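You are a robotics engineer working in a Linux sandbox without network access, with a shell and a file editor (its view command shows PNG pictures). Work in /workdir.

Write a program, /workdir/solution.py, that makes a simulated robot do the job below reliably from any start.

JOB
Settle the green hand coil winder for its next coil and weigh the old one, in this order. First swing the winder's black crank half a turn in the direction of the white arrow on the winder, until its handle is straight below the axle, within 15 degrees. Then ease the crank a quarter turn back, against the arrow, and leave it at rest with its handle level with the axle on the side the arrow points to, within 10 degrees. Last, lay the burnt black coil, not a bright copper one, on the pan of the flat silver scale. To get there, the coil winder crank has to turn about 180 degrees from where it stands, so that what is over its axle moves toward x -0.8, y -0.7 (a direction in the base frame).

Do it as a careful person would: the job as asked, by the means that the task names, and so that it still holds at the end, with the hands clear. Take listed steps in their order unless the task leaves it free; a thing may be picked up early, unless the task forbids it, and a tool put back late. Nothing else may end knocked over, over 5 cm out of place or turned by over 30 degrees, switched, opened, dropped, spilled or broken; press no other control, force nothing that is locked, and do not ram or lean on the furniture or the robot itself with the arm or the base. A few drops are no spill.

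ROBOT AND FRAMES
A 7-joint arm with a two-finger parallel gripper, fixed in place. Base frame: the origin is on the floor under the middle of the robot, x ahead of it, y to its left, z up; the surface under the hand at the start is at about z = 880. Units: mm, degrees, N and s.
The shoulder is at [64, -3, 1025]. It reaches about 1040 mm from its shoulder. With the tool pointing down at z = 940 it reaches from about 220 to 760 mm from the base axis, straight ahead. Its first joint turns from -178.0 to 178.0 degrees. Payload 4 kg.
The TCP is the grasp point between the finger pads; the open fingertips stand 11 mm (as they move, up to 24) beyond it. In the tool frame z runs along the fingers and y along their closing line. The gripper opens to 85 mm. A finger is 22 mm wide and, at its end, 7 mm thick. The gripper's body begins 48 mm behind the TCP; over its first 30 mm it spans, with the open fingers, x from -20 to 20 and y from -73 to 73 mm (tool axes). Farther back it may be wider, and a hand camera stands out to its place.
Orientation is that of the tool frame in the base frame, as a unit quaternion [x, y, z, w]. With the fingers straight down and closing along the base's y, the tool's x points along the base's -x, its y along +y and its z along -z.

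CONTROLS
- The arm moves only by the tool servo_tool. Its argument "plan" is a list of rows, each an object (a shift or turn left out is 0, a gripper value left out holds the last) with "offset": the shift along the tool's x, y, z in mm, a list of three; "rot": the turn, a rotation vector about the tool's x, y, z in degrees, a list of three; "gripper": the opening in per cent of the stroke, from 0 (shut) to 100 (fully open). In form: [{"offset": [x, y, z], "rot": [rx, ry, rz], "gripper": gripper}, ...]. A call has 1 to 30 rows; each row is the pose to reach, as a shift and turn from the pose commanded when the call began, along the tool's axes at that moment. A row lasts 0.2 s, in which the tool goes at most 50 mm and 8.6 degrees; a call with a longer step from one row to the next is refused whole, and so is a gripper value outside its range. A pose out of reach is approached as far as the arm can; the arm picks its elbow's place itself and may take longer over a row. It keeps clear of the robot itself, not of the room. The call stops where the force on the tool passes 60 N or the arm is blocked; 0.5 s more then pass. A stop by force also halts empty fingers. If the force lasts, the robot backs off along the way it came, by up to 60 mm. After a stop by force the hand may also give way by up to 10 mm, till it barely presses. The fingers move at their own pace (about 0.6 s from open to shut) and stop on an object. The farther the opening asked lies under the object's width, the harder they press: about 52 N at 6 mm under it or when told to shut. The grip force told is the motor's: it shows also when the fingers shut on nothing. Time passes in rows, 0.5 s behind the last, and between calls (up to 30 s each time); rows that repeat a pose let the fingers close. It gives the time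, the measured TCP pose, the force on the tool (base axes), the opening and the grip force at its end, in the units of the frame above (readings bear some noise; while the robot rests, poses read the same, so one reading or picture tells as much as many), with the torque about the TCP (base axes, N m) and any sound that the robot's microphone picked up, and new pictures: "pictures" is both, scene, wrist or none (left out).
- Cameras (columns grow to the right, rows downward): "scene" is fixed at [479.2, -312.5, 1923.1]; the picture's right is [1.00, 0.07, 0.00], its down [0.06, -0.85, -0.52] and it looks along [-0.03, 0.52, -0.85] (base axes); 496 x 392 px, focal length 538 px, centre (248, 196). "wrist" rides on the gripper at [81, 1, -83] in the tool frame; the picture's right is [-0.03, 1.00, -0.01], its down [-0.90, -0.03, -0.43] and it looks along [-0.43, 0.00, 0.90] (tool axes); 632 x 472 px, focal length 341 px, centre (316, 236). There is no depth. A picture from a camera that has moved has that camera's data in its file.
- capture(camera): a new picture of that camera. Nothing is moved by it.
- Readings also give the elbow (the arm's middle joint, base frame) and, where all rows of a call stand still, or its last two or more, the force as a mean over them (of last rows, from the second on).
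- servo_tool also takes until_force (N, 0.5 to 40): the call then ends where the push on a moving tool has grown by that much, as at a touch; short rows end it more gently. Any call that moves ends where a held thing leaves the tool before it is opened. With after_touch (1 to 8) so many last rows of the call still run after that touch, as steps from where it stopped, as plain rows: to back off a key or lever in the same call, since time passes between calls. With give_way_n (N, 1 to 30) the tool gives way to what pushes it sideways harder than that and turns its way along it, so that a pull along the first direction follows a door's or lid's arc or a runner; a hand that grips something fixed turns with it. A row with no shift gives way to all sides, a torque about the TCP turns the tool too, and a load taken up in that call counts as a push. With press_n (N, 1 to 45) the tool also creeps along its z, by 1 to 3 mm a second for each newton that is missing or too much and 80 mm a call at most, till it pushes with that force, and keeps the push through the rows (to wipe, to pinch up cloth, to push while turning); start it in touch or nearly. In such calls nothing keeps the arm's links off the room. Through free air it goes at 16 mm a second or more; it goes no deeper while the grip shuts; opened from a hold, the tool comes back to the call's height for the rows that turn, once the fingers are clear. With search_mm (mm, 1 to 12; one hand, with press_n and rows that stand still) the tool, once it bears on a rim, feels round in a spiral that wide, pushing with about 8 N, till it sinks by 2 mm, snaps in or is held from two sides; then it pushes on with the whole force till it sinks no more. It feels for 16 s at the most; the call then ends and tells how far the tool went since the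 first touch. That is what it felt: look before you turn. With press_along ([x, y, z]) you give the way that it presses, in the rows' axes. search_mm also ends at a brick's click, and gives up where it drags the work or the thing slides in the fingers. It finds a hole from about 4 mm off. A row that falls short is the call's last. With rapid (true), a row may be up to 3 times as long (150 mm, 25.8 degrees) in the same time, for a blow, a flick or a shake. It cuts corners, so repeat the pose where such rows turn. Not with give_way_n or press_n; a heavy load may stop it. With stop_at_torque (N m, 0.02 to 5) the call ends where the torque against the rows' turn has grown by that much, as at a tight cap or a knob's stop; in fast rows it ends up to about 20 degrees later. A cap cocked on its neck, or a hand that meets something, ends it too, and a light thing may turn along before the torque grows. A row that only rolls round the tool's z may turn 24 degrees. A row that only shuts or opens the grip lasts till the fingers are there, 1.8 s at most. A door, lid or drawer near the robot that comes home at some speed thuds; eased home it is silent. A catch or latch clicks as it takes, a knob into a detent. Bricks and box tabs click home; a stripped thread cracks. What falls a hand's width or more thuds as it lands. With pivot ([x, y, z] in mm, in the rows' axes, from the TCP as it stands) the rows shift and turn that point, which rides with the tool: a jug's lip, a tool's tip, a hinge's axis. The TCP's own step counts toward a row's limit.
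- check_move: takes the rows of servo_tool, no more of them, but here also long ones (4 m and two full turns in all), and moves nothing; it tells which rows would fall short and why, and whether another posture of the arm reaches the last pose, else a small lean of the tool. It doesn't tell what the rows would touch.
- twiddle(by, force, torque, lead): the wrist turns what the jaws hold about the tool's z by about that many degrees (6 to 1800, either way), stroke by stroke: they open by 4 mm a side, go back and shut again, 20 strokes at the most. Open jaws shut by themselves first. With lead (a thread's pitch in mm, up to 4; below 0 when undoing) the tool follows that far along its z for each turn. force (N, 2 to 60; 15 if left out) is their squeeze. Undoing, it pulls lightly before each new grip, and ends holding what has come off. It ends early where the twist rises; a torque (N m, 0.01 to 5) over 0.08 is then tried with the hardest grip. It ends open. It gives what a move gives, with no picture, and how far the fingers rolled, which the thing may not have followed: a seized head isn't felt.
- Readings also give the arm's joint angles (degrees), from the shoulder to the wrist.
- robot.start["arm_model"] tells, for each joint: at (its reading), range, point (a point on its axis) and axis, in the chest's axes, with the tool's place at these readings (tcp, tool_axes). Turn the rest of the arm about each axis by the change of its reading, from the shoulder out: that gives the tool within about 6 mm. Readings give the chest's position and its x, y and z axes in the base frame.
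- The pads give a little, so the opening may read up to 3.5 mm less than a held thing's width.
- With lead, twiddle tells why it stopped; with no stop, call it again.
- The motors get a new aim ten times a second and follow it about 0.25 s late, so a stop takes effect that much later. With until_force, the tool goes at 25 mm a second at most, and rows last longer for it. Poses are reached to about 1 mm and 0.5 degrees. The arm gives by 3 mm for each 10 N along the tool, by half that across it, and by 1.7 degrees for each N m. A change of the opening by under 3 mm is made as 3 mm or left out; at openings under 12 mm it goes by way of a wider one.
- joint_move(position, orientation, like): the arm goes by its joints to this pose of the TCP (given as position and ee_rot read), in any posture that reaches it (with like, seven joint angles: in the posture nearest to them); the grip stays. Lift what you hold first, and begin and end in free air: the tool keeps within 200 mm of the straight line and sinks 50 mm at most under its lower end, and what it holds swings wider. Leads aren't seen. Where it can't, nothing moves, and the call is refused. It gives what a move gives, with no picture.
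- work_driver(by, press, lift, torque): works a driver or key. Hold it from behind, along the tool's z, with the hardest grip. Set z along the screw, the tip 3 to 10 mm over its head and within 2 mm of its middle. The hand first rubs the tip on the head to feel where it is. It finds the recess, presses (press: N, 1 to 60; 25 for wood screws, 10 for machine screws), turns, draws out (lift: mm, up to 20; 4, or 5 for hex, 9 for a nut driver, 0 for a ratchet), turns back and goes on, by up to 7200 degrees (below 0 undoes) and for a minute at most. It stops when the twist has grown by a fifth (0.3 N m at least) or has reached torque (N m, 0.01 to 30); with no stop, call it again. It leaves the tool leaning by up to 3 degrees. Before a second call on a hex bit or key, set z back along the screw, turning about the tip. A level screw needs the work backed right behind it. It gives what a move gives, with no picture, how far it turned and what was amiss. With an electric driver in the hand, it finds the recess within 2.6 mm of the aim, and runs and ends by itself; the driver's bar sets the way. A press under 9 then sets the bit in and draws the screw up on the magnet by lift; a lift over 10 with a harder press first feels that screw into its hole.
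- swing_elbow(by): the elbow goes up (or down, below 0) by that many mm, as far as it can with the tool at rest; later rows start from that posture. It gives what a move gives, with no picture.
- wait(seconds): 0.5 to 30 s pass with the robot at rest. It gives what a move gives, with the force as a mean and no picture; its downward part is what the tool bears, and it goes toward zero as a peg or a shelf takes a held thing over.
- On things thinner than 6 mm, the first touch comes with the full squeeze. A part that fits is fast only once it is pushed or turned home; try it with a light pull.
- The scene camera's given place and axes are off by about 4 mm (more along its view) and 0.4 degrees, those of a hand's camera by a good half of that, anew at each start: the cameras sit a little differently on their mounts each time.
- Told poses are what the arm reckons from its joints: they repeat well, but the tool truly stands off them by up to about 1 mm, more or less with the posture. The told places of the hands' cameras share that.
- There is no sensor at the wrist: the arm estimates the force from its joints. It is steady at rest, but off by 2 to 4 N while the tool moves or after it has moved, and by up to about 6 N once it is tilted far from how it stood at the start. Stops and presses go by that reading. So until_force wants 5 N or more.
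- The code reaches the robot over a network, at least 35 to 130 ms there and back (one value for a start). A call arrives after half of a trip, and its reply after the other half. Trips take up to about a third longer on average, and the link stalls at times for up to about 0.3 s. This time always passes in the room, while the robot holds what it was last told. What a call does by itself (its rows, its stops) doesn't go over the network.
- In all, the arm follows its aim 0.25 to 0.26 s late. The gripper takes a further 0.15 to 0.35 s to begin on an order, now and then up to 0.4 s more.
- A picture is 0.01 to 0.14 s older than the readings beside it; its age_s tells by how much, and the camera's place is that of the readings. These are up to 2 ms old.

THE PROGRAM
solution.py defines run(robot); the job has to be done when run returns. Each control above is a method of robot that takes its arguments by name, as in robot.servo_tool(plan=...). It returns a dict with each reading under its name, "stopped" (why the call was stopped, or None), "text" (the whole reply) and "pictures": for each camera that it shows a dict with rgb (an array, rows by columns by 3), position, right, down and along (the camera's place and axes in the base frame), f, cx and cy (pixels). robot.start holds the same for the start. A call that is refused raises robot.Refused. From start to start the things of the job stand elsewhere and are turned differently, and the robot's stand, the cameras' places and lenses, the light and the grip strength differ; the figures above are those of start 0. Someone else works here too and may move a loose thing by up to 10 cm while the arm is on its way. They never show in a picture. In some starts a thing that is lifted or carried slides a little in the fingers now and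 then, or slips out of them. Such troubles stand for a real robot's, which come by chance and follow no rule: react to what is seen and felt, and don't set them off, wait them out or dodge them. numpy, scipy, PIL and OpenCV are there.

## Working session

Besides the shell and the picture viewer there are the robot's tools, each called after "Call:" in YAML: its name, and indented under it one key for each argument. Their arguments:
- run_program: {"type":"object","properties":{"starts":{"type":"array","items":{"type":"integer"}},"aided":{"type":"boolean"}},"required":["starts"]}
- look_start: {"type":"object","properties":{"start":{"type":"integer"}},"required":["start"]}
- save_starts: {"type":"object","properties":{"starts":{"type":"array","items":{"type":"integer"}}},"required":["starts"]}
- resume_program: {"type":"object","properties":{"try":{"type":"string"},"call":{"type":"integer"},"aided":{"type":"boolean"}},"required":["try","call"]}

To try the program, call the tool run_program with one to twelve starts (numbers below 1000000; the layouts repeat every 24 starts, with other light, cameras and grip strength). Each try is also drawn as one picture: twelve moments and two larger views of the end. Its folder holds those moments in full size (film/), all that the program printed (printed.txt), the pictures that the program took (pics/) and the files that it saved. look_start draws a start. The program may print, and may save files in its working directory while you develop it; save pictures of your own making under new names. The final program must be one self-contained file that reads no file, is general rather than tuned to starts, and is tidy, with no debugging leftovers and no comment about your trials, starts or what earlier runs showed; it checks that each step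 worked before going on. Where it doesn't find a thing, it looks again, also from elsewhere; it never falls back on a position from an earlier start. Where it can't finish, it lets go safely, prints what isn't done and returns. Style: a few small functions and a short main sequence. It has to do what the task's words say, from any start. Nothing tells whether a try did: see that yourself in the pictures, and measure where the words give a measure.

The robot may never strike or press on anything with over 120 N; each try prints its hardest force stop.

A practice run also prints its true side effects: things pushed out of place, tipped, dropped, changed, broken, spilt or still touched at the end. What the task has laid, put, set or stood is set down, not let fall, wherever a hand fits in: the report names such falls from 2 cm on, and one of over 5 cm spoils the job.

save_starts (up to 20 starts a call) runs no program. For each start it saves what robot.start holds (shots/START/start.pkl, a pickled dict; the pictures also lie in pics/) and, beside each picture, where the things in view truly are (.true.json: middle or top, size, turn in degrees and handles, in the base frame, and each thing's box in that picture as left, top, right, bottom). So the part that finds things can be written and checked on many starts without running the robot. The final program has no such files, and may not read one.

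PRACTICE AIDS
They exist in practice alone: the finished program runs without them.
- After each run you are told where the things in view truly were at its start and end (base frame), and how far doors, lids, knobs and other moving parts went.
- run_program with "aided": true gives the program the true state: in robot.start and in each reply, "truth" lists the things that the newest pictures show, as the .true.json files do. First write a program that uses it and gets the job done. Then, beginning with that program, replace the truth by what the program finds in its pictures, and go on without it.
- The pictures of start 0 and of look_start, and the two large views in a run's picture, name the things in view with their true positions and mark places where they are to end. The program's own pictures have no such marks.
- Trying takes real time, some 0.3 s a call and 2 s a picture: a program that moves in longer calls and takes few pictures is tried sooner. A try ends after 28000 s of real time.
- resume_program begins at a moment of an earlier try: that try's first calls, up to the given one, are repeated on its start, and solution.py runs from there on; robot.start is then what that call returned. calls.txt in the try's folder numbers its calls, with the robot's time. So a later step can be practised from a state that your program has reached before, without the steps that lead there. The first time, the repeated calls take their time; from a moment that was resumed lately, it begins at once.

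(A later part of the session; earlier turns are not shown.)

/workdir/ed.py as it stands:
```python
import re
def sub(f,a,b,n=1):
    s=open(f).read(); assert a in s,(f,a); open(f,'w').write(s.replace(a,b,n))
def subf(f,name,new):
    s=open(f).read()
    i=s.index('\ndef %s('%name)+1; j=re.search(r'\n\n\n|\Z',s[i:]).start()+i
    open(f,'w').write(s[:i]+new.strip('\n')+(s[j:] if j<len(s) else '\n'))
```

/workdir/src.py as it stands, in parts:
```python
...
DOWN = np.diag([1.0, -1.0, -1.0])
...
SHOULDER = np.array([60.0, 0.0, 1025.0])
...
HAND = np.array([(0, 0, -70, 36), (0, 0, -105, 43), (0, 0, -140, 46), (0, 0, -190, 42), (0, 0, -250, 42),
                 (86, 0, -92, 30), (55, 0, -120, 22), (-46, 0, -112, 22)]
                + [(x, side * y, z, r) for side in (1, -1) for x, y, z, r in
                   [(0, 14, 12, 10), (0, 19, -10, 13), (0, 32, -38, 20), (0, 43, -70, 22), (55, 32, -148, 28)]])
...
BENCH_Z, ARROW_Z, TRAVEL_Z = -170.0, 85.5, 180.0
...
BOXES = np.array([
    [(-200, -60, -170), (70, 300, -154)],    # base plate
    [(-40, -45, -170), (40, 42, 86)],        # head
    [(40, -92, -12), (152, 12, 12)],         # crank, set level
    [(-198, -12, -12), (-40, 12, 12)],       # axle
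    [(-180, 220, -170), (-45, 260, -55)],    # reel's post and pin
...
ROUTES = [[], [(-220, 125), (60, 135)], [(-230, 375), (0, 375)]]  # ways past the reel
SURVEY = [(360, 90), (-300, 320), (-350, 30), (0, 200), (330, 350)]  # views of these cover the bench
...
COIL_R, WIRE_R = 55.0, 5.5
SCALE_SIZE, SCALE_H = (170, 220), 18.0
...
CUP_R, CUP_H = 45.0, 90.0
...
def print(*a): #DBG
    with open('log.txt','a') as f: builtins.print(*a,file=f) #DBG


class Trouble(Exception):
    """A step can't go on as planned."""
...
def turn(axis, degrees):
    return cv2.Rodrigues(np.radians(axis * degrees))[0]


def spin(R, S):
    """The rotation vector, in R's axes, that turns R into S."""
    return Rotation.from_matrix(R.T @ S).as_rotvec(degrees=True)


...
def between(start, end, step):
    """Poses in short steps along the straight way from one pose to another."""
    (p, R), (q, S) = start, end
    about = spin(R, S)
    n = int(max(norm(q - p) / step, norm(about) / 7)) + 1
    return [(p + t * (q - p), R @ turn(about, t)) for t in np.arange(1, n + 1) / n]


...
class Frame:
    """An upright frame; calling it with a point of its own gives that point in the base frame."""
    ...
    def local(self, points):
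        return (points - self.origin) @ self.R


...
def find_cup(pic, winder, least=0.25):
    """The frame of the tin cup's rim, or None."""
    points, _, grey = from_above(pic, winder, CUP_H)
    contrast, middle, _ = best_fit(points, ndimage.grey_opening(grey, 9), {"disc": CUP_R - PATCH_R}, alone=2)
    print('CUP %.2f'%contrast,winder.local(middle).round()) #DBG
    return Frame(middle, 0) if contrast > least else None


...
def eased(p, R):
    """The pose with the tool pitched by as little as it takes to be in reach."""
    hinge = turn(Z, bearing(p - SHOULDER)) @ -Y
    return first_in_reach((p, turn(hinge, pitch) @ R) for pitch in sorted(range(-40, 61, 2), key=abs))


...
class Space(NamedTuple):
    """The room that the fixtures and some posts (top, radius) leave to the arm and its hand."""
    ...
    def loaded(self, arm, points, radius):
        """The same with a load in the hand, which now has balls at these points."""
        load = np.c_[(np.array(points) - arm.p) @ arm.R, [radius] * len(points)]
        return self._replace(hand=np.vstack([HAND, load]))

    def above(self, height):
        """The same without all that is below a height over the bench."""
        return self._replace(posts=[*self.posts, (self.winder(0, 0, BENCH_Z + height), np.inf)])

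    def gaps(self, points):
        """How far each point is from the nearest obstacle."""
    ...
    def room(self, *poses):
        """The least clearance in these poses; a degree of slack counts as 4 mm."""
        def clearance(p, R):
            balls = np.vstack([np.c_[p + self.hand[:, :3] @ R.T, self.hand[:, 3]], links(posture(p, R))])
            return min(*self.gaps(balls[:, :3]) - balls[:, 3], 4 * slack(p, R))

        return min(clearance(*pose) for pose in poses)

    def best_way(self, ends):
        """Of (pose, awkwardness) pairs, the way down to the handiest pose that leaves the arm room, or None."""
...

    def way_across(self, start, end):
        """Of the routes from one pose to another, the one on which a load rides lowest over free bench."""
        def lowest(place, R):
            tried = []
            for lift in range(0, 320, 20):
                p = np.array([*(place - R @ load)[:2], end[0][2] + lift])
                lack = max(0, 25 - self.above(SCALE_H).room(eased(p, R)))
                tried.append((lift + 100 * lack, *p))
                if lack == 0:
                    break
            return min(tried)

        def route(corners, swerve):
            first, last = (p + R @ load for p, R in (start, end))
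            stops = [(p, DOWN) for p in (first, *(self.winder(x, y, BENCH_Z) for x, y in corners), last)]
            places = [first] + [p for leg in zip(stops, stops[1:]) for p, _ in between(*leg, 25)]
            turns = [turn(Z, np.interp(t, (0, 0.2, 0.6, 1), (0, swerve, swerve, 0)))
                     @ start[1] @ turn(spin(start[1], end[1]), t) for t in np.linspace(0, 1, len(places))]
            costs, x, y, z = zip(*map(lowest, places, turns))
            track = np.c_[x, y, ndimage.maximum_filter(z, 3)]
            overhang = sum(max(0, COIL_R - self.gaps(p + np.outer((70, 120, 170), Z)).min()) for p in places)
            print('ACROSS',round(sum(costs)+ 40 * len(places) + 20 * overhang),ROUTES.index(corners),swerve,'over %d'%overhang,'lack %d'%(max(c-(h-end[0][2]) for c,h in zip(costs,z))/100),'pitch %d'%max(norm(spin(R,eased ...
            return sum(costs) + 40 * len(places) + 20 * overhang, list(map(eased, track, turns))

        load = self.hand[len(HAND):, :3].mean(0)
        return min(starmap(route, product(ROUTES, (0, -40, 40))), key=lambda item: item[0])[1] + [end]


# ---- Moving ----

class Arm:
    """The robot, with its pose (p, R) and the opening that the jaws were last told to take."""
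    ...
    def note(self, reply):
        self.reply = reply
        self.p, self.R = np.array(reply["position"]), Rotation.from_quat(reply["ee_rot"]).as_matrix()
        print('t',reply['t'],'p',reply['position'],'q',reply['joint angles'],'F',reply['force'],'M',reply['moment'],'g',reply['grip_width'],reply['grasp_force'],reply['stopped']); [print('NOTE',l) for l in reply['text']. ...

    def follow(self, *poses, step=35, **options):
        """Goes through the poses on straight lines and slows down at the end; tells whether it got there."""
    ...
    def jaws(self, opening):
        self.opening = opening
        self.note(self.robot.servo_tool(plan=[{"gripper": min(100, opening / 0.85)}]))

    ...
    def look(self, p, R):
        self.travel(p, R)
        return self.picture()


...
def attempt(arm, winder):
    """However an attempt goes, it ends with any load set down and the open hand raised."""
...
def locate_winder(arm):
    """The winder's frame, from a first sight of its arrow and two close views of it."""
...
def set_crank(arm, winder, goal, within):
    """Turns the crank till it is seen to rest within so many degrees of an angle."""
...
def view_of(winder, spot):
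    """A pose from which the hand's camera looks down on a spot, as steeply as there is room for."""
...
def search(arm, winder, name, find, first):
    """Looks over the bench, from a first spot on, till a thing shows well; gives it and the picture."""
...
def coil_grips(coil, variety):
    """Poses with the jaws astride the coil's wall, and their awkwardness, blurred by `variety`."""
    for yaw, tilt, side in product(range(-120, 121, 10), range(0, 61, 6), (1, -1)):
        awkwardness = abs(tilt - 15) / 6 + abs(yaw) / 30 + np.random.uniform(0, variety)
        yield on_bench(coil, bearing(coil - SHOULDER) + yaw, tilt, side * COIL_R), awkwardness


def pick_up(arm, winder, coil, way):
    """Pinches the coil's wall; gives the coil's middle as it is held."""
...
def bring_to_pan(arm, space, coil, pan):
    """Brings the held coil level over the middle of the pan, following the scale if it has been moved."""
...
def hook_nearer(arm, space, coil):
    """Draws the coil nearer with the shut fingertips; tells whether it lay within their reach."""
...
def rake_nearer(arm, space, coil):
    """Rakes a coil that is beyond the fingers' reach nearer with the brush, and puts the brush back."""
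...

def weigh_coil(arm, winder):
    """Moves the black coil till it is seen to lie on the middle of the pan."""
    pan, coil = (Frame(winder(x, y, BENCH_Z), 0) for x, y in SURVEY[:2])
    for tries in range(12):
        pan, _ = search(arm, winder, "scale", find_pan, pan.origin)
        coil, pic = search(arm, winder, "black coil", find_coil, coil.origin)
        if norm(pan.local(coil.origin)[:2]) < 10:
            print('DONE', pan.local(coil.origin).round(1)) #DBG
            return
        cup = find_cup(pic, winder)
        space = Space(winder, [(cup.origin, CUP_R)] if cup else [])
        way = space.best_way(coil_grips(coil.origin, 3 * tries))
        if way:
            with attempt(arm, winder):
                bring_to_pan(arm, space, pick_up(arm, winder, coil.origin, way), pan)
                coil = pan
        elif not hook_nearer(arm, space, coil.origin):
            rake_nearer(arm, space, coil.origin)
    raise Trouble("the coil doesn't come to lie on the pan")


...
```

```bash
cd /workdir && python3 - <<'E'
from ed import *
s=open('src.py').read()
i=s.index('    def way_across(self, start, end):'); j=s.index('\n\n# ---- Moving')
s=s[:i]+'''    def way_across(self, start, end):
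        """Of the routes from one pose to another, the one on which a load rides lowest over free bench."""
        def pose(place, R, lift):
            return eased(np.array([*(place - R @ load)[:2], end[0][2] + lift]), R)

        def strain(place, R, lift):
            return lift + 100 * max(0, 25 - self.above(SCALE_H).room(pose(place, R, lift)))

        def lowest(place, R):
            strains = {}
            for lift in takewhile(lambda h: h < min(strains.values(), default=1), range(0, 320, 20)):
                strains[lift] = strain(place, R, lift)
            return min(strains, key=strains.get)

        def route(corners, swerve):
            first, last = (p + R @ load for p, R in (start, end))
            stops = [(p, DOWN) for p in (first, *(self.winder(x, y, BENCH_Z) for x, y in corners), last)]
            places = [first] + [p for leg in zip(stops, stops[1:]) for p, _ in between(*leg, 25)]
            turns = [turn(Z, np.interp(t, (0, 0.2, 0.6, 1), (0, swerve, swerve, 0)))
                     @ start[1] @ turn(spin(start[1], end[1]), t) for t in np.linspace(0, 1, len(places))]
            lifts = ndimage.minimum_filter(ndimage.maximum_filter(list(map(lowest, places, turns)), 7), 5)
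            overhang = sum(max(0, COIL_R - self.gaps(p + np.outer((70, 120, 170), Z)).min()) for p in places)
            cost = sum(map(strain, places, turns, lifts)) + 40 * len(places) + 20 * overhang
            print('ACROSS',round(cost),ROUTES.index(corners),swerve,'over %d'%overhang,'lack %d'%(max(np.array(list(map(strain, places, turns, lifts)))-lifts)/100),'pitch %d'%max(norm(spin(R,pose(p,R,h)[1])) for p,R,h in zip(places,turns,lifts)),[int(h)//10 for h in lifts[::2]]) #DBG
            return cost, list(map(pose, places, turns, lifts))

        load = self.hand[len(HAND):, :3].mean(0)
        return min(starmap(route, product(ROUTES, (0, -40, 40))), key=lambda item: item[0])[1] + [end]
'''+s[j:]
open('src.py','w').write(s)
subf('src.py','weigh_coil','''
def space_around(coil, pic, winder):
    """The space in which to take the coil; the base plate is no obstacle when the coil lies on it."""
    cup, place = find_cup(pic, winder), winder.local(coil)
    on_plate = norm((place - np.clip(place, *BOXES[0]))[:2]) < 15
    return Space(winder, [(cup.origin, CUP_R)] if cup else [], BOXES[1:] if on_plate else BOXES)


def weigh_coil(arm, winder):
    """Moves the black coil till it is seen to lie on the middle of the pan."""
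    pan, coil = (Frame(winder(x, y, BENCH_Z), 0) for x, y in SURVEY[:2])
    for tries in range(20):
        pan, _ = search(arm, winder, "scale", find_pan, pan.origin)
        coil, pic = search(arm, winder, "black coil", find_coil, coil.origin)
        if norm(pan.local(coil.origin)[:2]) < 10:
            print('DONE', pan.local(coil.origin).round(1)) #DBG
            return
        space = space_around(coil.origin, pic, winder)
        way = space.best_way(coil_grips(coil.origin, min(8, 3 * tries)))
        if way:
            with attempt(arm, winder):
                bring_to_pan(arm, space, pick_up(arm, winder, coil.origin, way), pan)
                coil = pan
        elif not hook_nearer(arm, space, coil.origin):
            if norm(coil.origin - SHOULDER) < 950:
                raise Trouble("there is no room to take the coil")
            rake_nearer(arm, space, coil.origin)
    raise Trouble("the coil doesn't come to lie on the pan")
''')
E
cat > x_drop.py <<'E'


_carry=carry; DROPS=[0]
def carry(arm, space, p, R):
    if DROPS[0] and len(space.hand)>len(HAND)+20:
        DROPS[0]-=1
        way = space.way_across((arm.p, arm.R), (p + 40 * Z, R))
        if len(way)>10:
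            k=np.random.randint(1,max(3,int(len(way)*0.35)))
            if not arm.follow(*way[:k],step=30): raise Trouble('the load did not get there')
            plan = [{"offset": ((q - arm.p) @ arm.R).tolist(), "rot": spin(arm.R, S).tolist(),"gripper":30} for q, S in [row for leg in zip([(arm.p,arm.R),*way[k:]],way[k:]) for row in between(*leg,30)][:5]]
            arm.note(arm.robot.servo_tool(plan=plan)); arm.jaws(30)
            print('DROP',space.winder.local(way[k+1][0]+way[k+1][1]@space.hand[len(HAND):,:3].mean(0)).round())
            raise Trouble('the drop')
    _carry(arm,space,p,R)

def run(robot):
    arm=Arm(robot)
    winder=locate_winder(arm)
    set_crank(arm,winder,90,8)
    home,_=search(arm,winder,'coil',find_coil,winder(-300,320,-170))
    try:
        for i in range(3):
            DROPS[0]=4
            weigh_coil(arm,winder)
            DROPS[0]=0
            if i==2: break
            c,pic=search(arm,winder,'coil',find_coil,winder(400,100,-170))
            space=space_around(home.origin,arm.look(*view_of(winder,home.origin)),winder)
            way=space.best_way(coil_grips(home.origin,0))
            if way is None: break
            q,S=way[-1]
            w2=space.best_way(((c.origin+turn(Z,a)@(q-home.origin),turn(Z,a)@S),abs(a+60)/30) for a in range(-120,10,10))
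            with attempt(arm,winder):
                m=pick_up(arm,winder,c.origin,w2)
                carry(arm, space.loaded(arm, [m + COIL_R * turn(Z, a) @ X for a in range(0, 360, 15)], 8),q,S)
    except Trouble as t: print('Stopped',t)
E
cat src.py x_drop.py > solution.py; cat > dr.py <<'E'
import sys,glob,re
for d in sorted(glob.glob('/workdir/runs/'+sys.argv[1]+'*'),key=lambda d:int(d.split('start')[-1])):
    o=[];n=0;t=0
    f=lambda l:','.join('%d'%float(x) for x in re.search(r'\[(.*?)\]',l)[1].split())
    for l in open(d+'/log.txt'):
        if l.startswith('t '):
            t=l.split()[1].split('.')[0]
            if 'left the tool' in l: o.append('LOST')
            elif 'stopped' in l and 'as much as was asked' not in l: o.append('STOP@'+t+l.split('stopped')[1][10:60])
        elif l.startswith('   err'):
            if 'out of reach' in l: o.append('SHORT@'+t+re.search(r'\(row[^;]*',l)[0][7:30])
        elif l.startswith('COIL'): c=l;n+=1
        elif l.startswith('SCALE'): n=0
        elif l.startswith('CUP'): o.append('→'+f(c).rsplit(',',1)[0]+('(%d looks)'%n if n>3 else '')+('(c%s)'%c.split()[1] if float(c.split()[1])<.6 else ''))
        elif l.startswith('DROP'): o.append('D'+f(l))
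        elif l.startswith('WAY'):
            w=min(eval(re.search(r'\[.*\]',l)[0]))
            if w<20:o.append('W%d'%w)
        elif l.startswith(('DRAG','DONE')): o.append(l[:4])
        elif l.startswith('Attempt'):
            if 'drop' not in l and not(o and o[-1]=='LOST'): o.append('<'+l.strip()[24:40]+'@'+t+'>')
        elif not l.startswith(('WINDER','ACROSS','TRUE','ARROW','TOUCH','HANDLE','BRUSH','NOTE heard: thud','SWING')): o.append(re.sub(' +',' ',l.strip())[:70]+'@'+t)
    print(d.split('start')[-1]+':',' '.join(o))
E
```

```text
(no output)
```

Call:
run_program:
  starts: [1009,1010,1019,1023]
  aided: true

```text
start 1009: the program ran to its end; ended at 740 s after 374 calls; force stops 0; side effects: burnt coil was dropped, not set down; picture: runs/040_start1009/film.png
truly, at the start (base frame, mm): coil winder crank middle [346.0, -272.0, 1047.0], turned to 0.0 degrees (shut 0.0, open 360.0); burnt black coil middle [728.0, -455.0, 876.0], turned 0.0 degrees; wire scale pan top [55.0, -568.0, 889.0], turned -151.0 degrees; turn counter hand middle [243.0, -298.0, 1084.0], turned to 0.0 degrees (shut 0.0, open 360.0); wire scale middle [47.0, -552.0, 880.0], turned -151.0 degrees; wire scale tare button middle [-43.0, -503.0, 890.0], slid to -0.0 (shut 0.0, open 2.0)
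truly, at the end (base frame, mm): coil winder crank middle [342.0, -267.0, 1041.0], turned to 88.4 degrees (shut 0.0, open 360.0); burnt black coil middle [59.0, -567.0, 894.0], turned 30.0 degrees; wire scale pan top [55.0, -568.0, 889.0], turned -151.0 degrees; wire scale middle [47.0, -552.0, 880.0], turned -151.0 degrees; wire scale tare button middle [-43.0, -503.0, 890.0], slid to -0.0 (shut 0.0, open 2.0)
truly, parts that move: coil winder crank turns from 0 (shut) to 360 (open) degrees: 0 at the start, -0.8 to 88.5 on the way, 88.4 at the end; turn counter hand turns from 0 (shut) to 360 (open) degrees: 0 at the start, 0 to 0.9 on the way, 0.9 at the end; wire scale tare button slides from 0 (shut) to 2 (open) mm: -0 at the start, -0 to -0 on the way, -0 at the end; winder wire reel turns from 0 (shut) to 360 (open) degrees: 0 at the start, -0.8 to 88.5 on the way, 88.4 at the end

start 1010: the program ran to its end; ended at 226 s after 115 calls; force stops 0; side effects: burnt coil was dropped, not set down; burnt black coil was let fall 17 cm into its place; picture: runs/040_start1010/film.png
truly, at the start (base frame, mm): coil winder crank middle [376.0, -399.0, 1057.0], turned to 0.0 degrees (shut 0.0, open 360.0); burnt black coil middle [698.0, -439.0, 886.0], turned 126.0 degrees; wire scale pan top [53.0, -795.0, 898.0], turned -145.0 degrees; varnish brush middle [553.0, -158.0, 889.0], turned 179.0 degrees
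truly, at the end (base frame, mm): coil winder crank middle [371.0, -395.0, 1050.0], turned to 90.2 degrees (shut 0.0, open 360.0); burnt black coil middle [589.0, -731.0, 886.0], turned 103.0 degrees; wire scale pan top [53.0, -795.0, 898.0], turned -145.0 degrees; winder wire reel middle [574.0, -536.0, 980.0], turned to 90.2 degrees (shut 0.0, open 360.0)
truly, parts that move: coil winder crank turns from 0 (shut) to 360 (open) degrees: 0 at the start, -0.1 to 90.2 on the way, 90.2 at the end; winder wire reel turns from 0 (shut) to 360 (open) degrees: 0 at the start, -0.1 to 90.2 on the way, 90.2 at the end; wire scale tare button slides from 0 (shut) to 2 (open) mm: -0 at the start, -0 to -0 on the way, -0 at the end; turn counter hand turns from 0 (shut) to 360 (open) degrees: 0 at the start, 0 to 0.9 on the way, 0.9 at the end

start 1019: the program ran to its end; ended at 855 s after 408 calls; force stops 0; side effects: burnt coil was dropped, not set down; picture: runs/040_start1019/film.png
truly, at the start (base frame, mm): coil winder crank middle [546.0, 3.0, 1053.0], turned to 0.0 degrees (shut 0.0, open 360.0); burnt black coil middle [594.0, 169.0, 882.0], turned -102.0 degrees; wire scale pan top [575.0, -412.0, 894.0], turned -100.0 degrees; turn counter hand middle [497.0, -92.0, 1090.0], turned to 0.0 degrees (shut 0.0, open 360.0); varnish brush middle [546.0, 289.0, 885.0], turned -179.0 degrees
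truly, at the end (base frame, mm): 
truly, parts that move: coil winder crank turns from 0 (shut) to 360 (open) degrees: 0 at the start, 0 to 98 on the way, 98 at the end; turn counter hand turns from 0 (shut) to 360 (open) degrees: 0 at the start, 0 to 0.9 on the way, 0.9 at the end; winder wire reel turns from 0 (shut) to 360 (open) degrees: 0 at the start, 0 to 98 on the way, 98 at the end; wire scale tare button slides from 0 (shut) to 2 (open) mm: -0 at the start, -0 to -0 on the way, -0 at the end; vice jaw slides from 0 (shut) to 80 (open) mm: -0 at the start, -0 to -0 on the way, -0 at the end

start 1023: the program ran to its end; ended at 817 s after 394 calls; force stops 0; side effects: coil was pushed out of place; burnt coil was dropped, not set down; picture: runs/040_start1023/film.png
truly, at the start (base frame, mm): coil winder crank middle [142.0, 412.0, 1055.0], turned to 0.0 degrees (shut 0.0, open 360.0); burnt black coil middle [272.0, 758.0, 884.0], turned 76.0 degrees; wire scale pan top [505.0, 62.0, 897.0], turned -45.0 degrees; wire scale middle [492.0, 49.0, 888.0], turned -45.0 degrees; wound copper coil middle [593.0, 378.0, 884.0], turned -160.0 degrees; wire scale tare button middle [470.0, -51.0, 898.0], slid to -0.0 (shut 0.0, open 2.0)
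truly, at the end (base frame, mm): coil winder crank middle [138.0, 408.0, 1049.0], turned to 91.1 degrees (shut 0.0, open 360.0); burnt black coil middle [505.0, 63.0, 902.0], turned -169.0 degrees; wire scale pan top [505.0, 62.0, 897.0], turned -45.0 degrees; wire scale middle [492.0, 49.0, 888.0], turned -45.0 degrees; wire scale tare button middle [471.0, -51.0, 898.0], slid to -0.0 (shut 0.0, open 2.0)
truly, parts that move: coil winder crank turns from 0 (shut) to 360 (open) degrees: 0 at the start, 0 to 91.1 on the way, 91.1 at the end; wire scale tare button slides from 0 (shut) to 2 (open) mm: -0 at the start, -0 to -0 on the way, -0 at the end; winder wire reel turns from 0 (shut) to 360 (open) degrees: 0 at the start, 0 to 91.1 on the way, 91.1 at the end; turn counter hand turns from 0 (shut) to 360 (open) degrees: 0 at the start, 0 to 0.9 on the way, 0.9 at the end; baking oven door turns from 0 (shut) to 110 (open) degrees: 0 at the start, 0 to 0 on the way, 0 at the end
```

```bash
cd /workdir && python3 dr.py 040
```

```text
1009: →-284,382 D-92,378,-8 →-108,384 D46,266,-26 →2,414 D112,289,-106 →110,308 D153,256,-106 →150,266 DONE →312,50 →-290,384 D-207,375,-27 →-226,374 D-46,378,-111 →-58,382 D38,299,-26 →58,426 D122,328,-106 →128,344 DONE →312,52 →-292,384 D-69,376,-109 →-96,380 D-53,347,14 →-4,420 D29,387,-106 →6,412 D40,371,-106 →22,394 DONE
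1010: →-274,272 D-138,383,-25 →-182,392 <coil has moved.@118> →-100,396 W15 D-184,377,-9 →-224,376 D18,362,-27 →20,376 W8 W-6 Stopped there is no room to take the coil@225
1019: →-268,46 <coil has moved.@78> →-282,-32 D-254,218,6 →-270,188 D-185,382,-25 →-210,404 D-161,375,54 →-202,374 D-116,386,-39 →-172,438 DONE →316,50 →-272,50 D-261,130,-106 →-270,84 D-254,211,12 →-286,230 D-232,384,-90 →-254,352 D-207,375,-26 →-230,374 DONE →314,50 →-270,50 D-243,288,13 →-320,392(4 looks) D-116,381,8 →-176,442 D-184,375,74 →-224,376 D-138,375,34 →-178,364 DONE
1023: →-258,340 <coil has moved.@102> →-308,396 D-92,375,-6 →-110,378 D-27,323,13 →30,408 D149,288,-106 →136,310 D187,249,-106 →184,274 DONE →410,24 →-260,350 D-69,375,-6 →-94,378 D88,251,-106 →64,282 D180,201,-106 →174,208 D213,184,-106 →190,204 DONE →408,22 →-262,348 D0,375,-46 →-18,378 D59,316,-106 →76,302 D116,274,-106 →110,280 D180,225,-106 →160,244 DONE
```

```bash
cd /workdir && cat mk.sh mkf.sh x_drop.py && sed -n 1,420p src.py
```

```text
cd /workdir; cp src.py solution.py; python3 -c "import solution"
cd /workdir; grep -v '#DBG' src.py > solution.py; python3 -c "import solution"


_carry=carry; DROPS=[0]
def carry(arm, space, p, R):
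    if DROPS[0] and len(space.hand)>len(HAND)+20:
        DROPS[0]-=1
        way = space.way_across((arm.p, arm.R), (p + 40 * Z, R))
        if len(way)>10:
            k=np.random.randint(1,max(3,int(len(way)*0.35)))
            if not arm.follow(*way[:k],step=30): raise Trouble('the load did not get there')
            plan = [{"offset": ((q - arm.p) @ arm.R).tolist(), "rot": spin(arm.R, S).tolist(),"gripper":30} for q, S in [row for leg in zip([(arm.p,arm.R),*way[k:]],way[k:]) for row in between(*leg,30)][:5]]
            arm.note(arm.robot.servo_tool(plan=plan)); arm.jaws(30)
            print('DROP',space.winder.local(way[k+1][0]+way[k+1][1]@space.hand[len(HAND):,:3].mean(0)).round())
            raise Trouble('the drop')
    _carry(arm,space,p,R)

def run(robot):
    arm=Arm(robot)
    winder=locate_winder(arm)
    set_crank(arm,winder,90,8)
    home,_=search(arm,winder,'coil',find_coil,winder(-300,320,-170))
    try:
        for i in range(3):
            DROPS[0]=4
            weigh_coil(arm,winder)
            DROPS[0]=0
            if i==2: break
            c,pic=search(arm,winder,'coil',find_coil,winder(400,100,-170))
            space=space_around(home.origin,arm.look(*view_of(winder,home.origin)),winder)
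            way=space.best_way(coil_grips(home.origin,0))
            if way is None: break
            q,S=way[-1]
            w2=space.best_way(((c.origin+turn(Z,a)@(q-home.origin),turn(Z,a)@S),abs(a+60)/30) for a in range(-120,10,10))
            with attempt(arm,winder):
                m=pick_up(arm,winder,c.origin,w2)
                carry(arm, space.loaded(arm, [m + COIL_R * turn(Z, a) @ X for a in range(0, 360, 15)], 8),q,S)
    except Trouble as t: print('Stopped',t)
"""Sets the coil winder's crank and lays the black coil on the scale.

Lengths are in mm and angles in degrees. A pose is a pair (p, R) of position and rotation matrix.
The winder's frame has its origin on the axle under the arrow, x toward the crank and y against
the arrow. The crank's angle counts from straight up, in the arrow's direction.
"""
from contextlib import contextmanager
from itertools import product, starmap, takewhile
from typing import NamedTuple

import cv2
import numpy as np
from numpy.linalg import norm
from scipy import ndimage, optimize
from scipy.spatial.transform import Rotation

X, Y, Z = np.eye(3)
DOWN = np.diag([1.0, -1.0, -1.0])

# The robot. The hand is a set of balls (x, y, z, radius) in the tool's frame.
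SHOULDER = np.array([60.0, 0.0, 1025.0])
UPPER_ARM, FOREARM, WRIST_TO_TCP = 421.0, 314.3, 309.6
EYE = np.array([81.0, 0.0, -83.0])
MAST_HEAD = np.array([(-130, 100, 1490), (60, 270, 1600)])
HAND = np.array([(0, 0, -70, 36), (0, 0, -105, 43), (0, 0, -140, 46), (0, 0, -190, 42), (0, 0, -250, 42),
                 (86, 0, -92, 30), (55, 0, -120, 22), (-46, 0, -112, 22)]
                + [(x, side * y, z, r) for side in (1, -1) for x, y, z, r in
                   [(0, 14, 12, 10), (0, 19, -10, 13), (0, 32, -38, 20), (0, 43, -70, 22), (55, 32, -148, 28)]])

# The winder and its bench, in the winder's frame.
ARROW = np.float32([(-4, 27.5), (4, 27.5), (4, -5.5), (13, -5.5), (0, -27.5), (-13, -5.5), (-4, -5.5)])
BENCH_Z, ARROW_Z, TRAVEL_Z = -170.0, 85.5, 180.0
CRANK_R, HANDLE_R, HANDLE_GRIP, HANDLE_END = 80.0, 11.0, 127.0, 150.0
BOXES = np.array([
    [(-200, -60, -170), (70, 300, -154)],    # base plate
    [(-40, -45, -170), (40, 42, 86)],        # head
    [(40, -92, -12), (152, 12, 12)],         # crank, set level
    [(-198, -12, -12), (-40, 12, 12)],       # axle
    [(-180, 220, -170), (-45, 260, -55)],    # reel's post and pin
    [(-125, 0, -30), (-115, 240, 50)],       # wire
    [(-1500, 497, -170), (1500, 600, 900)],  # wall
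    [(-470, 385, 225), (200, 500, 900)],     # shelf
    [(600, -20, -170), (1200, 500, 900)],    # oven
])
DRUMS = np.array([(-120, 0, 0, 40, 67), (-120, 240, -70, 45, 59)])  # middle, half length, radius
ROUTES = [[], [(-220, 125), (60, 135)], [(-230, 375), (0, 375)]]  # ways past the reel
SURVEY = [(360, 90), (-300, 320), (-350, 30), (0, 200), (330, 350)]  # views of these cover the bench

# The loose things.
COIL_R, WIRE_R = 55.0, 5.5
SCALE_SIZE, SCALE_H = (170, 220), 18.0
PAN, BUTTON = np.array([(0, 18, 0), (55, -86, 0)])  # from the middle of the scale's top
CUP_R, CUP_H = 45.0, 90.0
BRUSH_LENGTH, BRUSH_HEAD, TIP_TO_FERRULE = 220.0, (93, 48), 147.0
import builtins #DBG
def print(*a): #DBG
    with open('log.txt','a') as f: builtins.print(*a,file=f) #DBG


class Trouble(Exception):
    """A step can't go on as planned."""


# ---- Geometry ----

def turn(axis, degrees):
    return cv2.Rodrigues(np.radians(axis * degrees))[0]


def spin(R, S):
    """The rotation vector, in R's axes, that turns R into S."""
    return Rotation.from_matrix(R.T @ S).as_rotvec(degrees=True)


def unit(v):
    return v / norm(v, axis=-1, keepdims=True)


def bearing(v):
    return np.degrees(np.arctan2(v[1], v[0]))


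def grid(xs, ys):
    x, y = np.meshgrid(xs, ys)
    return np.stack([x, y, 0 * x], -1).astype(float)


def between(start, end, step):
    """Poses in short steps along the straight way from one pose to another."""
    (p, R), (q, S) = start, end
    about = spin(R, S)
    n = int(max(norm(q - p) / step, norm(about) / 7)) + 1
    return [(p + t * (q - p), R @ turn(about, t)) for t in np.arange(1, n + 1) / n]


def meeting_point(eyes, points):
    """Where the rays from the eyes through the points come closest."""
    across = [np.eye(3) - np.outer(d, d) for d in unit(np.subtract(points, eyes))]
    return np.linalg.solve(sum(across), sum(a @ eye for a, eye in zip(across, eyes)))


class Frame:
    """An upright frame; calling it with a point of its own gives that point in the base frame."""

    def __init__(self, origin, yaw):
        self.origin, self.yaw, self.R = origin, yaw, turn(Z, yaw)

    def __call__(self, *point):
        return self.origin + self.R @ point

    def local(self, points):
        return (points - self.origin) @ self.R


# ---- Seeing ----

BENCH = grid(np.arange(-720, 620, 2), np.arange(-170, 500, 2))
PATCH = grid(np.arange(-150, 151, 2), np.arange(-150, 151, 2))
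PATCH_R = norm(PATCH, axis=-1)
ARROW_PATCH = grid(np.arange(-22, 23), np.arange(-33, 34))
ARROW_DEPTH = np.array([[cv2.pointPolygonTest(ARROW, (x, y), True) for x, y, _ in row] for row in ARROW_PATCH])


def on_plane(pic, pixels, z):
    """The points at height z that these pixels show."""
    uv = (pixels + 0.5 - [pic["cx"], pic["cy"]]) / pic["f"]
    rays = uv[:, :1] * pic["right"] + uv[:, 1:] * pic["down"] + pic["along"]
    return pic["position"] + rays * (z - pic["position"][2]) / np.minimum(rays[:, 2:], -1e-3)


def colours(pic, points, mode="constant"):
    """The colours seen at points in space; beyond the picture NaN, or those of its "nearest" edge."""
    rays = points - pic["position"]
    zoom = pic["f"] / np.maximum(rays @ pic["along"], 1e-3)
    at = [pic["cy"] - 0.5 + zoom * (rays @ pic["down"]), pic["cx"] - 0.5 + zoom * (rays @ pic["right"])]
    return np.stack([ndimage.map_coordinates(pic["rgb"][..., c], at, float, order=1, mode=mode, cval=np.nan)
                     for c in range(3)], -1)


def brightness(pic, point, radius):
    return np.median(np.nan_to_num(colours(pic, point + PATCH[PATCH_R < radius]))) + 1


def standardised(values):
    values = values.ravel() - values.mean()
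    return values / (norm(values) + 1e-9)


def bright_blobs(pic, z):
    """The area, middle and direction of each bright blob, taken to lie at height z."""
    red = cv2.GaussianBlur(pic["rgb"][..., 0], (0, 0), 0.7)
    for level in range(80, 240, 20):
        for outline in cv2.findContours(np.uint8(red > level), cv2.RETR_LIST, cv2.CHAIN_APPROX_NONE)[0]:
            if 15 < cv2.contourArea(outline) < 15000:
                m = cv2.moments(np.float32(on_plane(pic, outline[:, 0], z)[:, :2]))
                middle = np.array([m["m10"], m["m01"]]) / max(m["m00"], 1)
                yield m["m00"], middle, bearing([m["mu20"] - m["mu02"], 2 * m["mu11"]]) / 2


def find_arrow(pic, z=880 - BENCH_Z + ARROW_Z):
    """The frame of the white arrow on green, taken to lie at height z, or None."""
    def seen(x, y, yaw, size):
        return colours(pic, [x, y, z] + size * ARROW_PATCH @ turn(Z, yaw).T, "nearest")

    def on_green(guess):
        red, green, _ = np.median(seen(*guess)[ARROW_DEPTH < -4], axis=0)
        return green > 1.12 * red

    def misfit(guess):
        blur = 0.5 + norm([*guess[:2], z] - pic["position"]) / pic["f"]
        return standardised(seen(*guess)[..., 0]) - standardised(np.tanh(ARROW_DEPTH / blur))

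    guesses = [(*middle, way + side, 1) for area, middle, way in bright_blobs(pic, z)
               for side in (90, -90) if 250 < area < 1100]
    best = min(filter(on_green, guesses), key=lambda guess: norm(misfit(guess)), default=None)
    if best is None:
        return None
    fit = optimize.least_squares(misfit, best, x_scale=[1, 1, 2, 0.03], max_nfev=30)
    print('ARROW %.3f'%fit.cost) #DBG
    return Frame(np.array([*fit.x[:2], z]), fit.x[2]) if fit.cost < 0.1 else None


def handle_contrast(pic, axis, end, gap):
    """How much darker the picture is just inside than outside the outline of a handle that ends here."""
    sight = end - pic["position"]
    side = unit(np.cross(axis, sight))
    back = np.cross(side, axis) * -np.sign(sight @ axis)
    spine = end - np.outer(np.linspace(8, 65, 12), axis)
    arc = np.radians(np.linspace(-45, 45, 12))
    edges = np.array([spine + HANDLE_R * side, spine - HANDLE_R * side,
                      end + HANDLE_R * (np.outer(np.cos(arc), back) + np.outer(np.sin(arc), side))])
    outward = np.array([side, -side, axis])[:, None]
    green = colours(pic, np.array([edges + k * gap * outward for k in (1, 0.6, 0.3, -0.3, -0.6, -1)]))[..., 1]
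    return np.nan_to_num((green[:3].mean(0) - green[3:].mean(0)) / (green[0] + green[-1] + 20)).mean()


def crank_angle(pics, winder):
    """The crank's angle, from the outline of its black handle."""
    def misfit(end, gap):
        return -np.mean([handle_contrast(pic, winder.R @ X, winder(*end), gap) for pic in pics])

    end = min((turn(X, a) @ [HANDLE_END, 0, CRANK_R] for a in range(0, 360, 3)), key=lambda e: misfit(e, 8))
    for gap in (6, 3):
        simplex = end + 2 * np.array([0 * X, X, Y, Z])
        end = optimize.minimize(misfit, end, (gap,), "Nelder-Mead", options={"initial_simplex": simplex, "xatol": 0.1}).x
    print('HANDLE',end.round(1),'ang %.1f'%bearing([end[2], -end[1]]),'%.3f'%-misfit(end,3)) #DBG
    return (bearing([end[2], -end[1]]) + 90) % 360 - 90


def from_above(pic, winder, height):
    """A picture redrawn on a plane over the bench: its points, their brightness, and how far
    their tint lies from the wood's (about 0) toward grey (over 1) or copper (far below 0)."""
    points = winder(0, 0, BENCH_Z + height) + BENCH @ winder.R.T
    red, green, blue = np.moveaxis(colours(pic, points), -1, 0)
    tint = (red - blue) / (red + blue + 20)
    wood = np.percentile(np.append(tint[red > 110], 0.15), 65)
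    tint[green > 1.2 * red + 3] = np.nan
    return points, np.nan_to_num(green), np.nan_to_num((wood - 0.04 - tint) / 0.06, nan=0.5)


def best_fit(points, feature, shapes, alone=1):
    """Where which shape encloses a feature best: (contrast, point, the shape's key).
    A shape is given as the depth inside its outline, on PATCH; `alone` weighs the feature outside it."""
    fits = []
    for key, depth in shapes.items():
        inside, outside = (np.clip(side * depth, 0, 1) * (side * depth < 10) for side in (1, -1))
        kernel = inside / inside.sum() - alone * outside / outside.sum()
        contrast = cv2.filter2D(np.float32(np.clip(feature, 0, 1)), -1, kernel)
        fits.append((contrast.max(), points.reshape(-1, 3)[contrast.argmax()], key))
    return max(fits, key=lambda fit: fit[0])


def rectangles(size):
    return {yaw: (np.divide(size, 2) - abs(PATCH @ turn(Z, yaw))[..., :2]).min(-1) for yaw in range(-90, 90, 3)}


def find_coil(pic, winder, least=0.4):
    """The frame of the black coil, which lies on the bench or on something flat, or None."""
    def fit(height):
        points, light, grey = from_above(pic, winder, height + WIRE_R)
        around = ndimage.grey_closing(light, 11)
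        black = 2 * (around - light) / (around + 10) * (grey > -2.5)
        return best_fit(points, black, {"ring": WIRE_R - abs(PATCH_R - COIL_R)})

    contrast, middle, _ = max(map(fit, (0, SCALE_H / 2, SCALE_H)), key=lambda found: found[0])
    print('COIL %.2f'%contrast,winder.local(middle).round()) #DBG
    return Frame(middle, 0) if contrast > least else None


def find_pan(pic, winder, least=0.55):
    """The frame of the scale's pan, which lies away from the dark button, or None."""
    points, _, grey = from_above(pic, winder, SCALE_H)
    contrast, middle, yaw = best_fit(points, grey, rectangles(SCALE_SIZE))
    scale = min((Frame(middle, winder.yaw + yaw + flip) for flip in (0, 180)),
                key=lambda s: min(0.8, brightness(pic, s(*BUTTON), 10) / brightness(pic, s(*BUTTON), 22)))
    print('SCALE %.2f'%contrast,winder.local(scale(*PAN)).round(),round(scale.yaw-winder.yaw)) #DBG
    return Frame(scale(*PAN), scale.yaw) if contrast > least else None


def find_cup(pic, winder, least=0.25):
    """The frame of the tin cup's rim, or None."""
    points, _, grey = from_above(pic, winder, CUP_H)
    contrast, middle, _ = best_fit(points, ndimage.grey_opening(grey, 9), {"disc": CUP_R - PATCH_R}, alone=2)
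    print('CUP %.2f'%contrast,winder.local(middle).round()) #DBG
    return Frame(middle, 0) if contrast > least else None


def find_brush(pic, winder, least=0.55):
    """The frame of the tip of the brush's handle, with x away from the dark bristles, or None."""
    points, light, grey = from_above(pic, winder, 12)
    dark = (light > 0) & (light < 0.3 * np.percentile(light, 95))
    contrast, middle, yaw = best_fit(points, np.maximum(grey, dark), rectangles(BRUSH_HEAD), alone=2)
    head = min((Frame(middle, winder.yaw + yaw + flip) for flip in (0, 180)),
               key=lambda h: brightness(pic, h(-28, 0, 0), 12))
    print('BRUSH %.2f'%contrast,winder.local(head(173,0,0)).round(),round(head.yaw)) #DBG
    return Frame(head(BRUSH_LENGTH - BRUSH_HEAD[0] / 2, 0, -4), head.yaw) if contrast > least else None


# ---- Reach and clearance ----

def posture(p, R):
    """Joint angles that reach a pose with the elbow up."""
    wrist = p - WRIST_TO_TCP * R @ Z - SHOULDER
    span = norm(wrist)
    bend = np.arccos(np.clip((span ** 2 - UPPER_ARM ** 2 - FOREARM ** 2) / (2 * UPPER_ARM * FOREARM), -1, 1))
    lean = np.arccos(wrist[2] / span) - np.arctan2(FOREARM * np.sin(bend), UPPER_ARM + FOREARM * np.cos(bend))
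    lean, bend = np.degrees([lean, bend])
    m = (turn(Z, bearing(wrist)) @ turn(Y, lean + bend)).T @ R
    return np.array([bearing(wrist), lean, 0, bend,
                     -bearing(m[:, 2]), np.degrees(np.arccos(np.clip(m[2, 2], -1, 1))), bearing(m[2])])


def links(q):
    """The upper arm, the elbow and the forearm at these joint angles, as balls."""
    out = turn(Z, q[0])
    elbow = SHOULDER + UPPER_ARM * out @ turn(Y, q[1]) @ Z
    wrist = elbow + FOREARM * out @ turn(Y, q[1] + q[3]) @ Z
    return np.vstack([np.linspace([*SHOULDER, 50], [*elbow, 50], 9), [*elbow + 30 * out @ Y, 50],
                      [*elbow - 30 * out @ Y, 50], np.linspace([*elbow, 48], [*wrist, 40], 9)])


def slack(p, R):
    """About how many degrees a pose is from a joint's limit, a singular posture or the robot's own mast."""
    q = posture(p, R)
    arm = links(q)[:, :3]
    off_axis = norm((arm[-1] - SHOULDER)[:2])
    off_mast = norm(arm - np.clip(arm, *MAST_HEAD), axis=1).min()
    return min(q[3] - 10, 145 - q[3], 175 - abs(q[4]), 117 - q[5], q[5] - 5, 175 - abs(q[6]),
               off_axis / 5 - 15, off_mast / 3 - 16)


def first_in_reach(poses):
    """The first of the poses that the arm takes with ease, else the least strained."""
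    tried = []
    for pose in poses:
        tried.append((slack(*pose), pose))
        if tried[-1][0] >= 5:
            break
    return max(tried, key=lambda item: item[0])[1]


def eased(p, R):
    """The pose with the tool pitched by as little as it takes to be in reach."""
    hinge = turn(Z, bearing(p - SHOULDER)) @ -Y
    return first_in_reach((p, turn(hinge, pitch) @ R) for pitch in sorted(range(-40, 61, 2), key=abs))


def way_down(winder, p, R):
    """Poses that lead from the travelling height, in front of the shelf, down to a pose."""
    x, y, _ = winder.local(p)
    out = (p - SHOULDER) * [1, 1, 0]
    top = winder(x, y, TRAVEL_Z) - unit(out) * max(0, y - 250, norm(out) - 720)
    half_way = (p + winder(x, y, TRAVEL_Z + 30)) / 2 - unit(out) * max(0, norm(out) - 850)
    return [eased(top, R), eased(half_way, R), (p + 30 * Z, R), (p, R)]


class Space(NamedTuple):
    """The room that the fixtures and some posts (top, radius) leave to the arm and its hand."""
    winder: Frame
    posts: list = []
    boxes: np.ndarray = BOXES
    hand: np.ndarray = HAND

    def loaded(self, arm, points, radius):
        """The same with a load in the hand, which now has balls at these points."""
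        load = np.c_[(np.array(points) - arm.p) @ arm.R, [radius] * len(points)]
        return self._replace(hand=np.vstack([HAND, load]))

    def above(self, height):
        """The same without all that is below a height over the bench."""
        return self._replace(posts=[*self.posts, (self.winder(0, 0, BENCH_Z + height), np.inf)])

    def gaps(self, points):
        """How far each point is from the nearest obstacle."""
        local = self.winder.local(points)[:, None]
        d = local - DRUMS[:, :3]
        boxes = norm(local - np.clip(local, self.boxes[:, 0], self.boxes[:, 1]), axis=-1)
        drums = np.hypot((abs(d[..., 0]) - DRUMS[:, 3]).clip(0), (norm(d[..., 1:], axis=-1) - DRUMS[:, 4]).clip(0))
        posts = [np.hypot((points - top)[:, 2].clip(0), (norm((points - top)[:, :2], axis=1) - radius).clip(0))
                 for top, radius in self.posts]
        return np.min([*boxes.T, *drums.T, *posts], axis=0)

    def room(self, *poses):
        """The least clearance in these poses; a degree of slack counts as 4 mm."""
        def clearance(p, R):
            balls = np.vstack([np.c_[p + self.hand[:, :3] @ R.T, self.hand[:, 3]], links(posture(p, R))])
            return min(*self.gaps(balls[:, :3]) - balls[:, 3], 4 * slack(p, R))

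        return min(clearance(*pose) for pose in poses)

    def best_way(self, ends):
        """Of (pose, awkwardness) pairs, the way down to the handiest pose that leaves the arm room, or None."""
        def merit(poses, awkwardness):
            return min(25, self.room(*poses)) - awkwardness

        likely = sorted(ends, key=lambda end: -merit(end[:1], end[1]))[:40]
        way, _ = max(((way_down(self.winder, *pose), cost) for pose, cost in likely), key=lambda item: merit(*item))
        print('WAY room',[round(self.room(w)) for w in way],'tilt %.0f'%np.degrees(np.arccos(-way[-1][1][2,2])),'yaw %.0f'%((bearing(way[-1][1][:,1])+270-bearing(way[-1][0]-SHOULDER))%360-180)) #DBG
        return way if self.room(*way) > 13 else None

    def way_across(self, start, end):
        """Of the routes from one pose to another, the one on which a load rides lowest over free bench."""
        def pose(place, R, lift):
            return eased(np.array([*(place - R @ load)[:2], end[0][2] + lift]), R)

        def strain(place, R, lift):
            return lift + 100 * max(0, 25 - self.above(SCALE_H).room(pose(place, R, lift)))

        def lowest(place, R):
            strains = {}
            for lift in takewhile(lambda h: h < min(strains.values(), default=1), range(0, 320, 20)):
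                strains[lift] = strain(place, R, lift)
            return min(strains, key=strains.get)

        def route(corners, swerve):
            first, last = (p + R @ load for p, R in (start, end))
            stops = [(p, DOWN) for p in (first, *(self.winder(x, y, BENCH_Z) for x, y in corners), last)]
            places = [first] + [p for leg in zip(stops, stops[1:]) for p, _ in between(*leg, 25)]
            turns = [turn(Z, np.interp(t, (0, 0.2, 0.6, 1), (0, swerve, swerve, 0)))
                     @ start[1] @ turn(spin(start[1], end[1]), t) for t in np.linspace(0, 1, len(places))]
            lifts = ndimage.minimum_filter(ndimage.maximum_filter(list(map(lowest, places, turns)), 7), 5)
            overhang = sum(max(0, COIL_R - self.gaps(p + np.outer((70, 120, 170), Z)).min()) for p in places)
            cost = sum(map(strain, places, turns, lifts)) + 40 * len(places) + 20 * overhang
            print('ACROSS',round(cost),ROUTES.index(corners),swerve,'over %d'%overhang,'lack %d'%(max(np.array(list(map(strain, places, turns, lifts)))-lifts)/100),'pitch %d'%max(norm(spin(R,pose(p,R,h)[1])) for p,R,h in zip(places,turns,lifts)),[int(h)//10 for h in lifts[::2]]) #DBG
            return cost, list(map(pose, places, turns, lifts))

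        load = self.hand[len(HAND):, :3].mean(0)
        return min(starmap(route, product(ROUTES, (0, -40, 40))), key=lambda item: item[0])[1] + [end]


# ---- Moving ----

class Arm:
    """The robot, with its pose (p, R) and the opening that the jaws were last told to take."""

    def __init__(self, robot):
        self.robot, self.opening = robot, 85
        self.note(robot.start)

    def note(self, reply):
```

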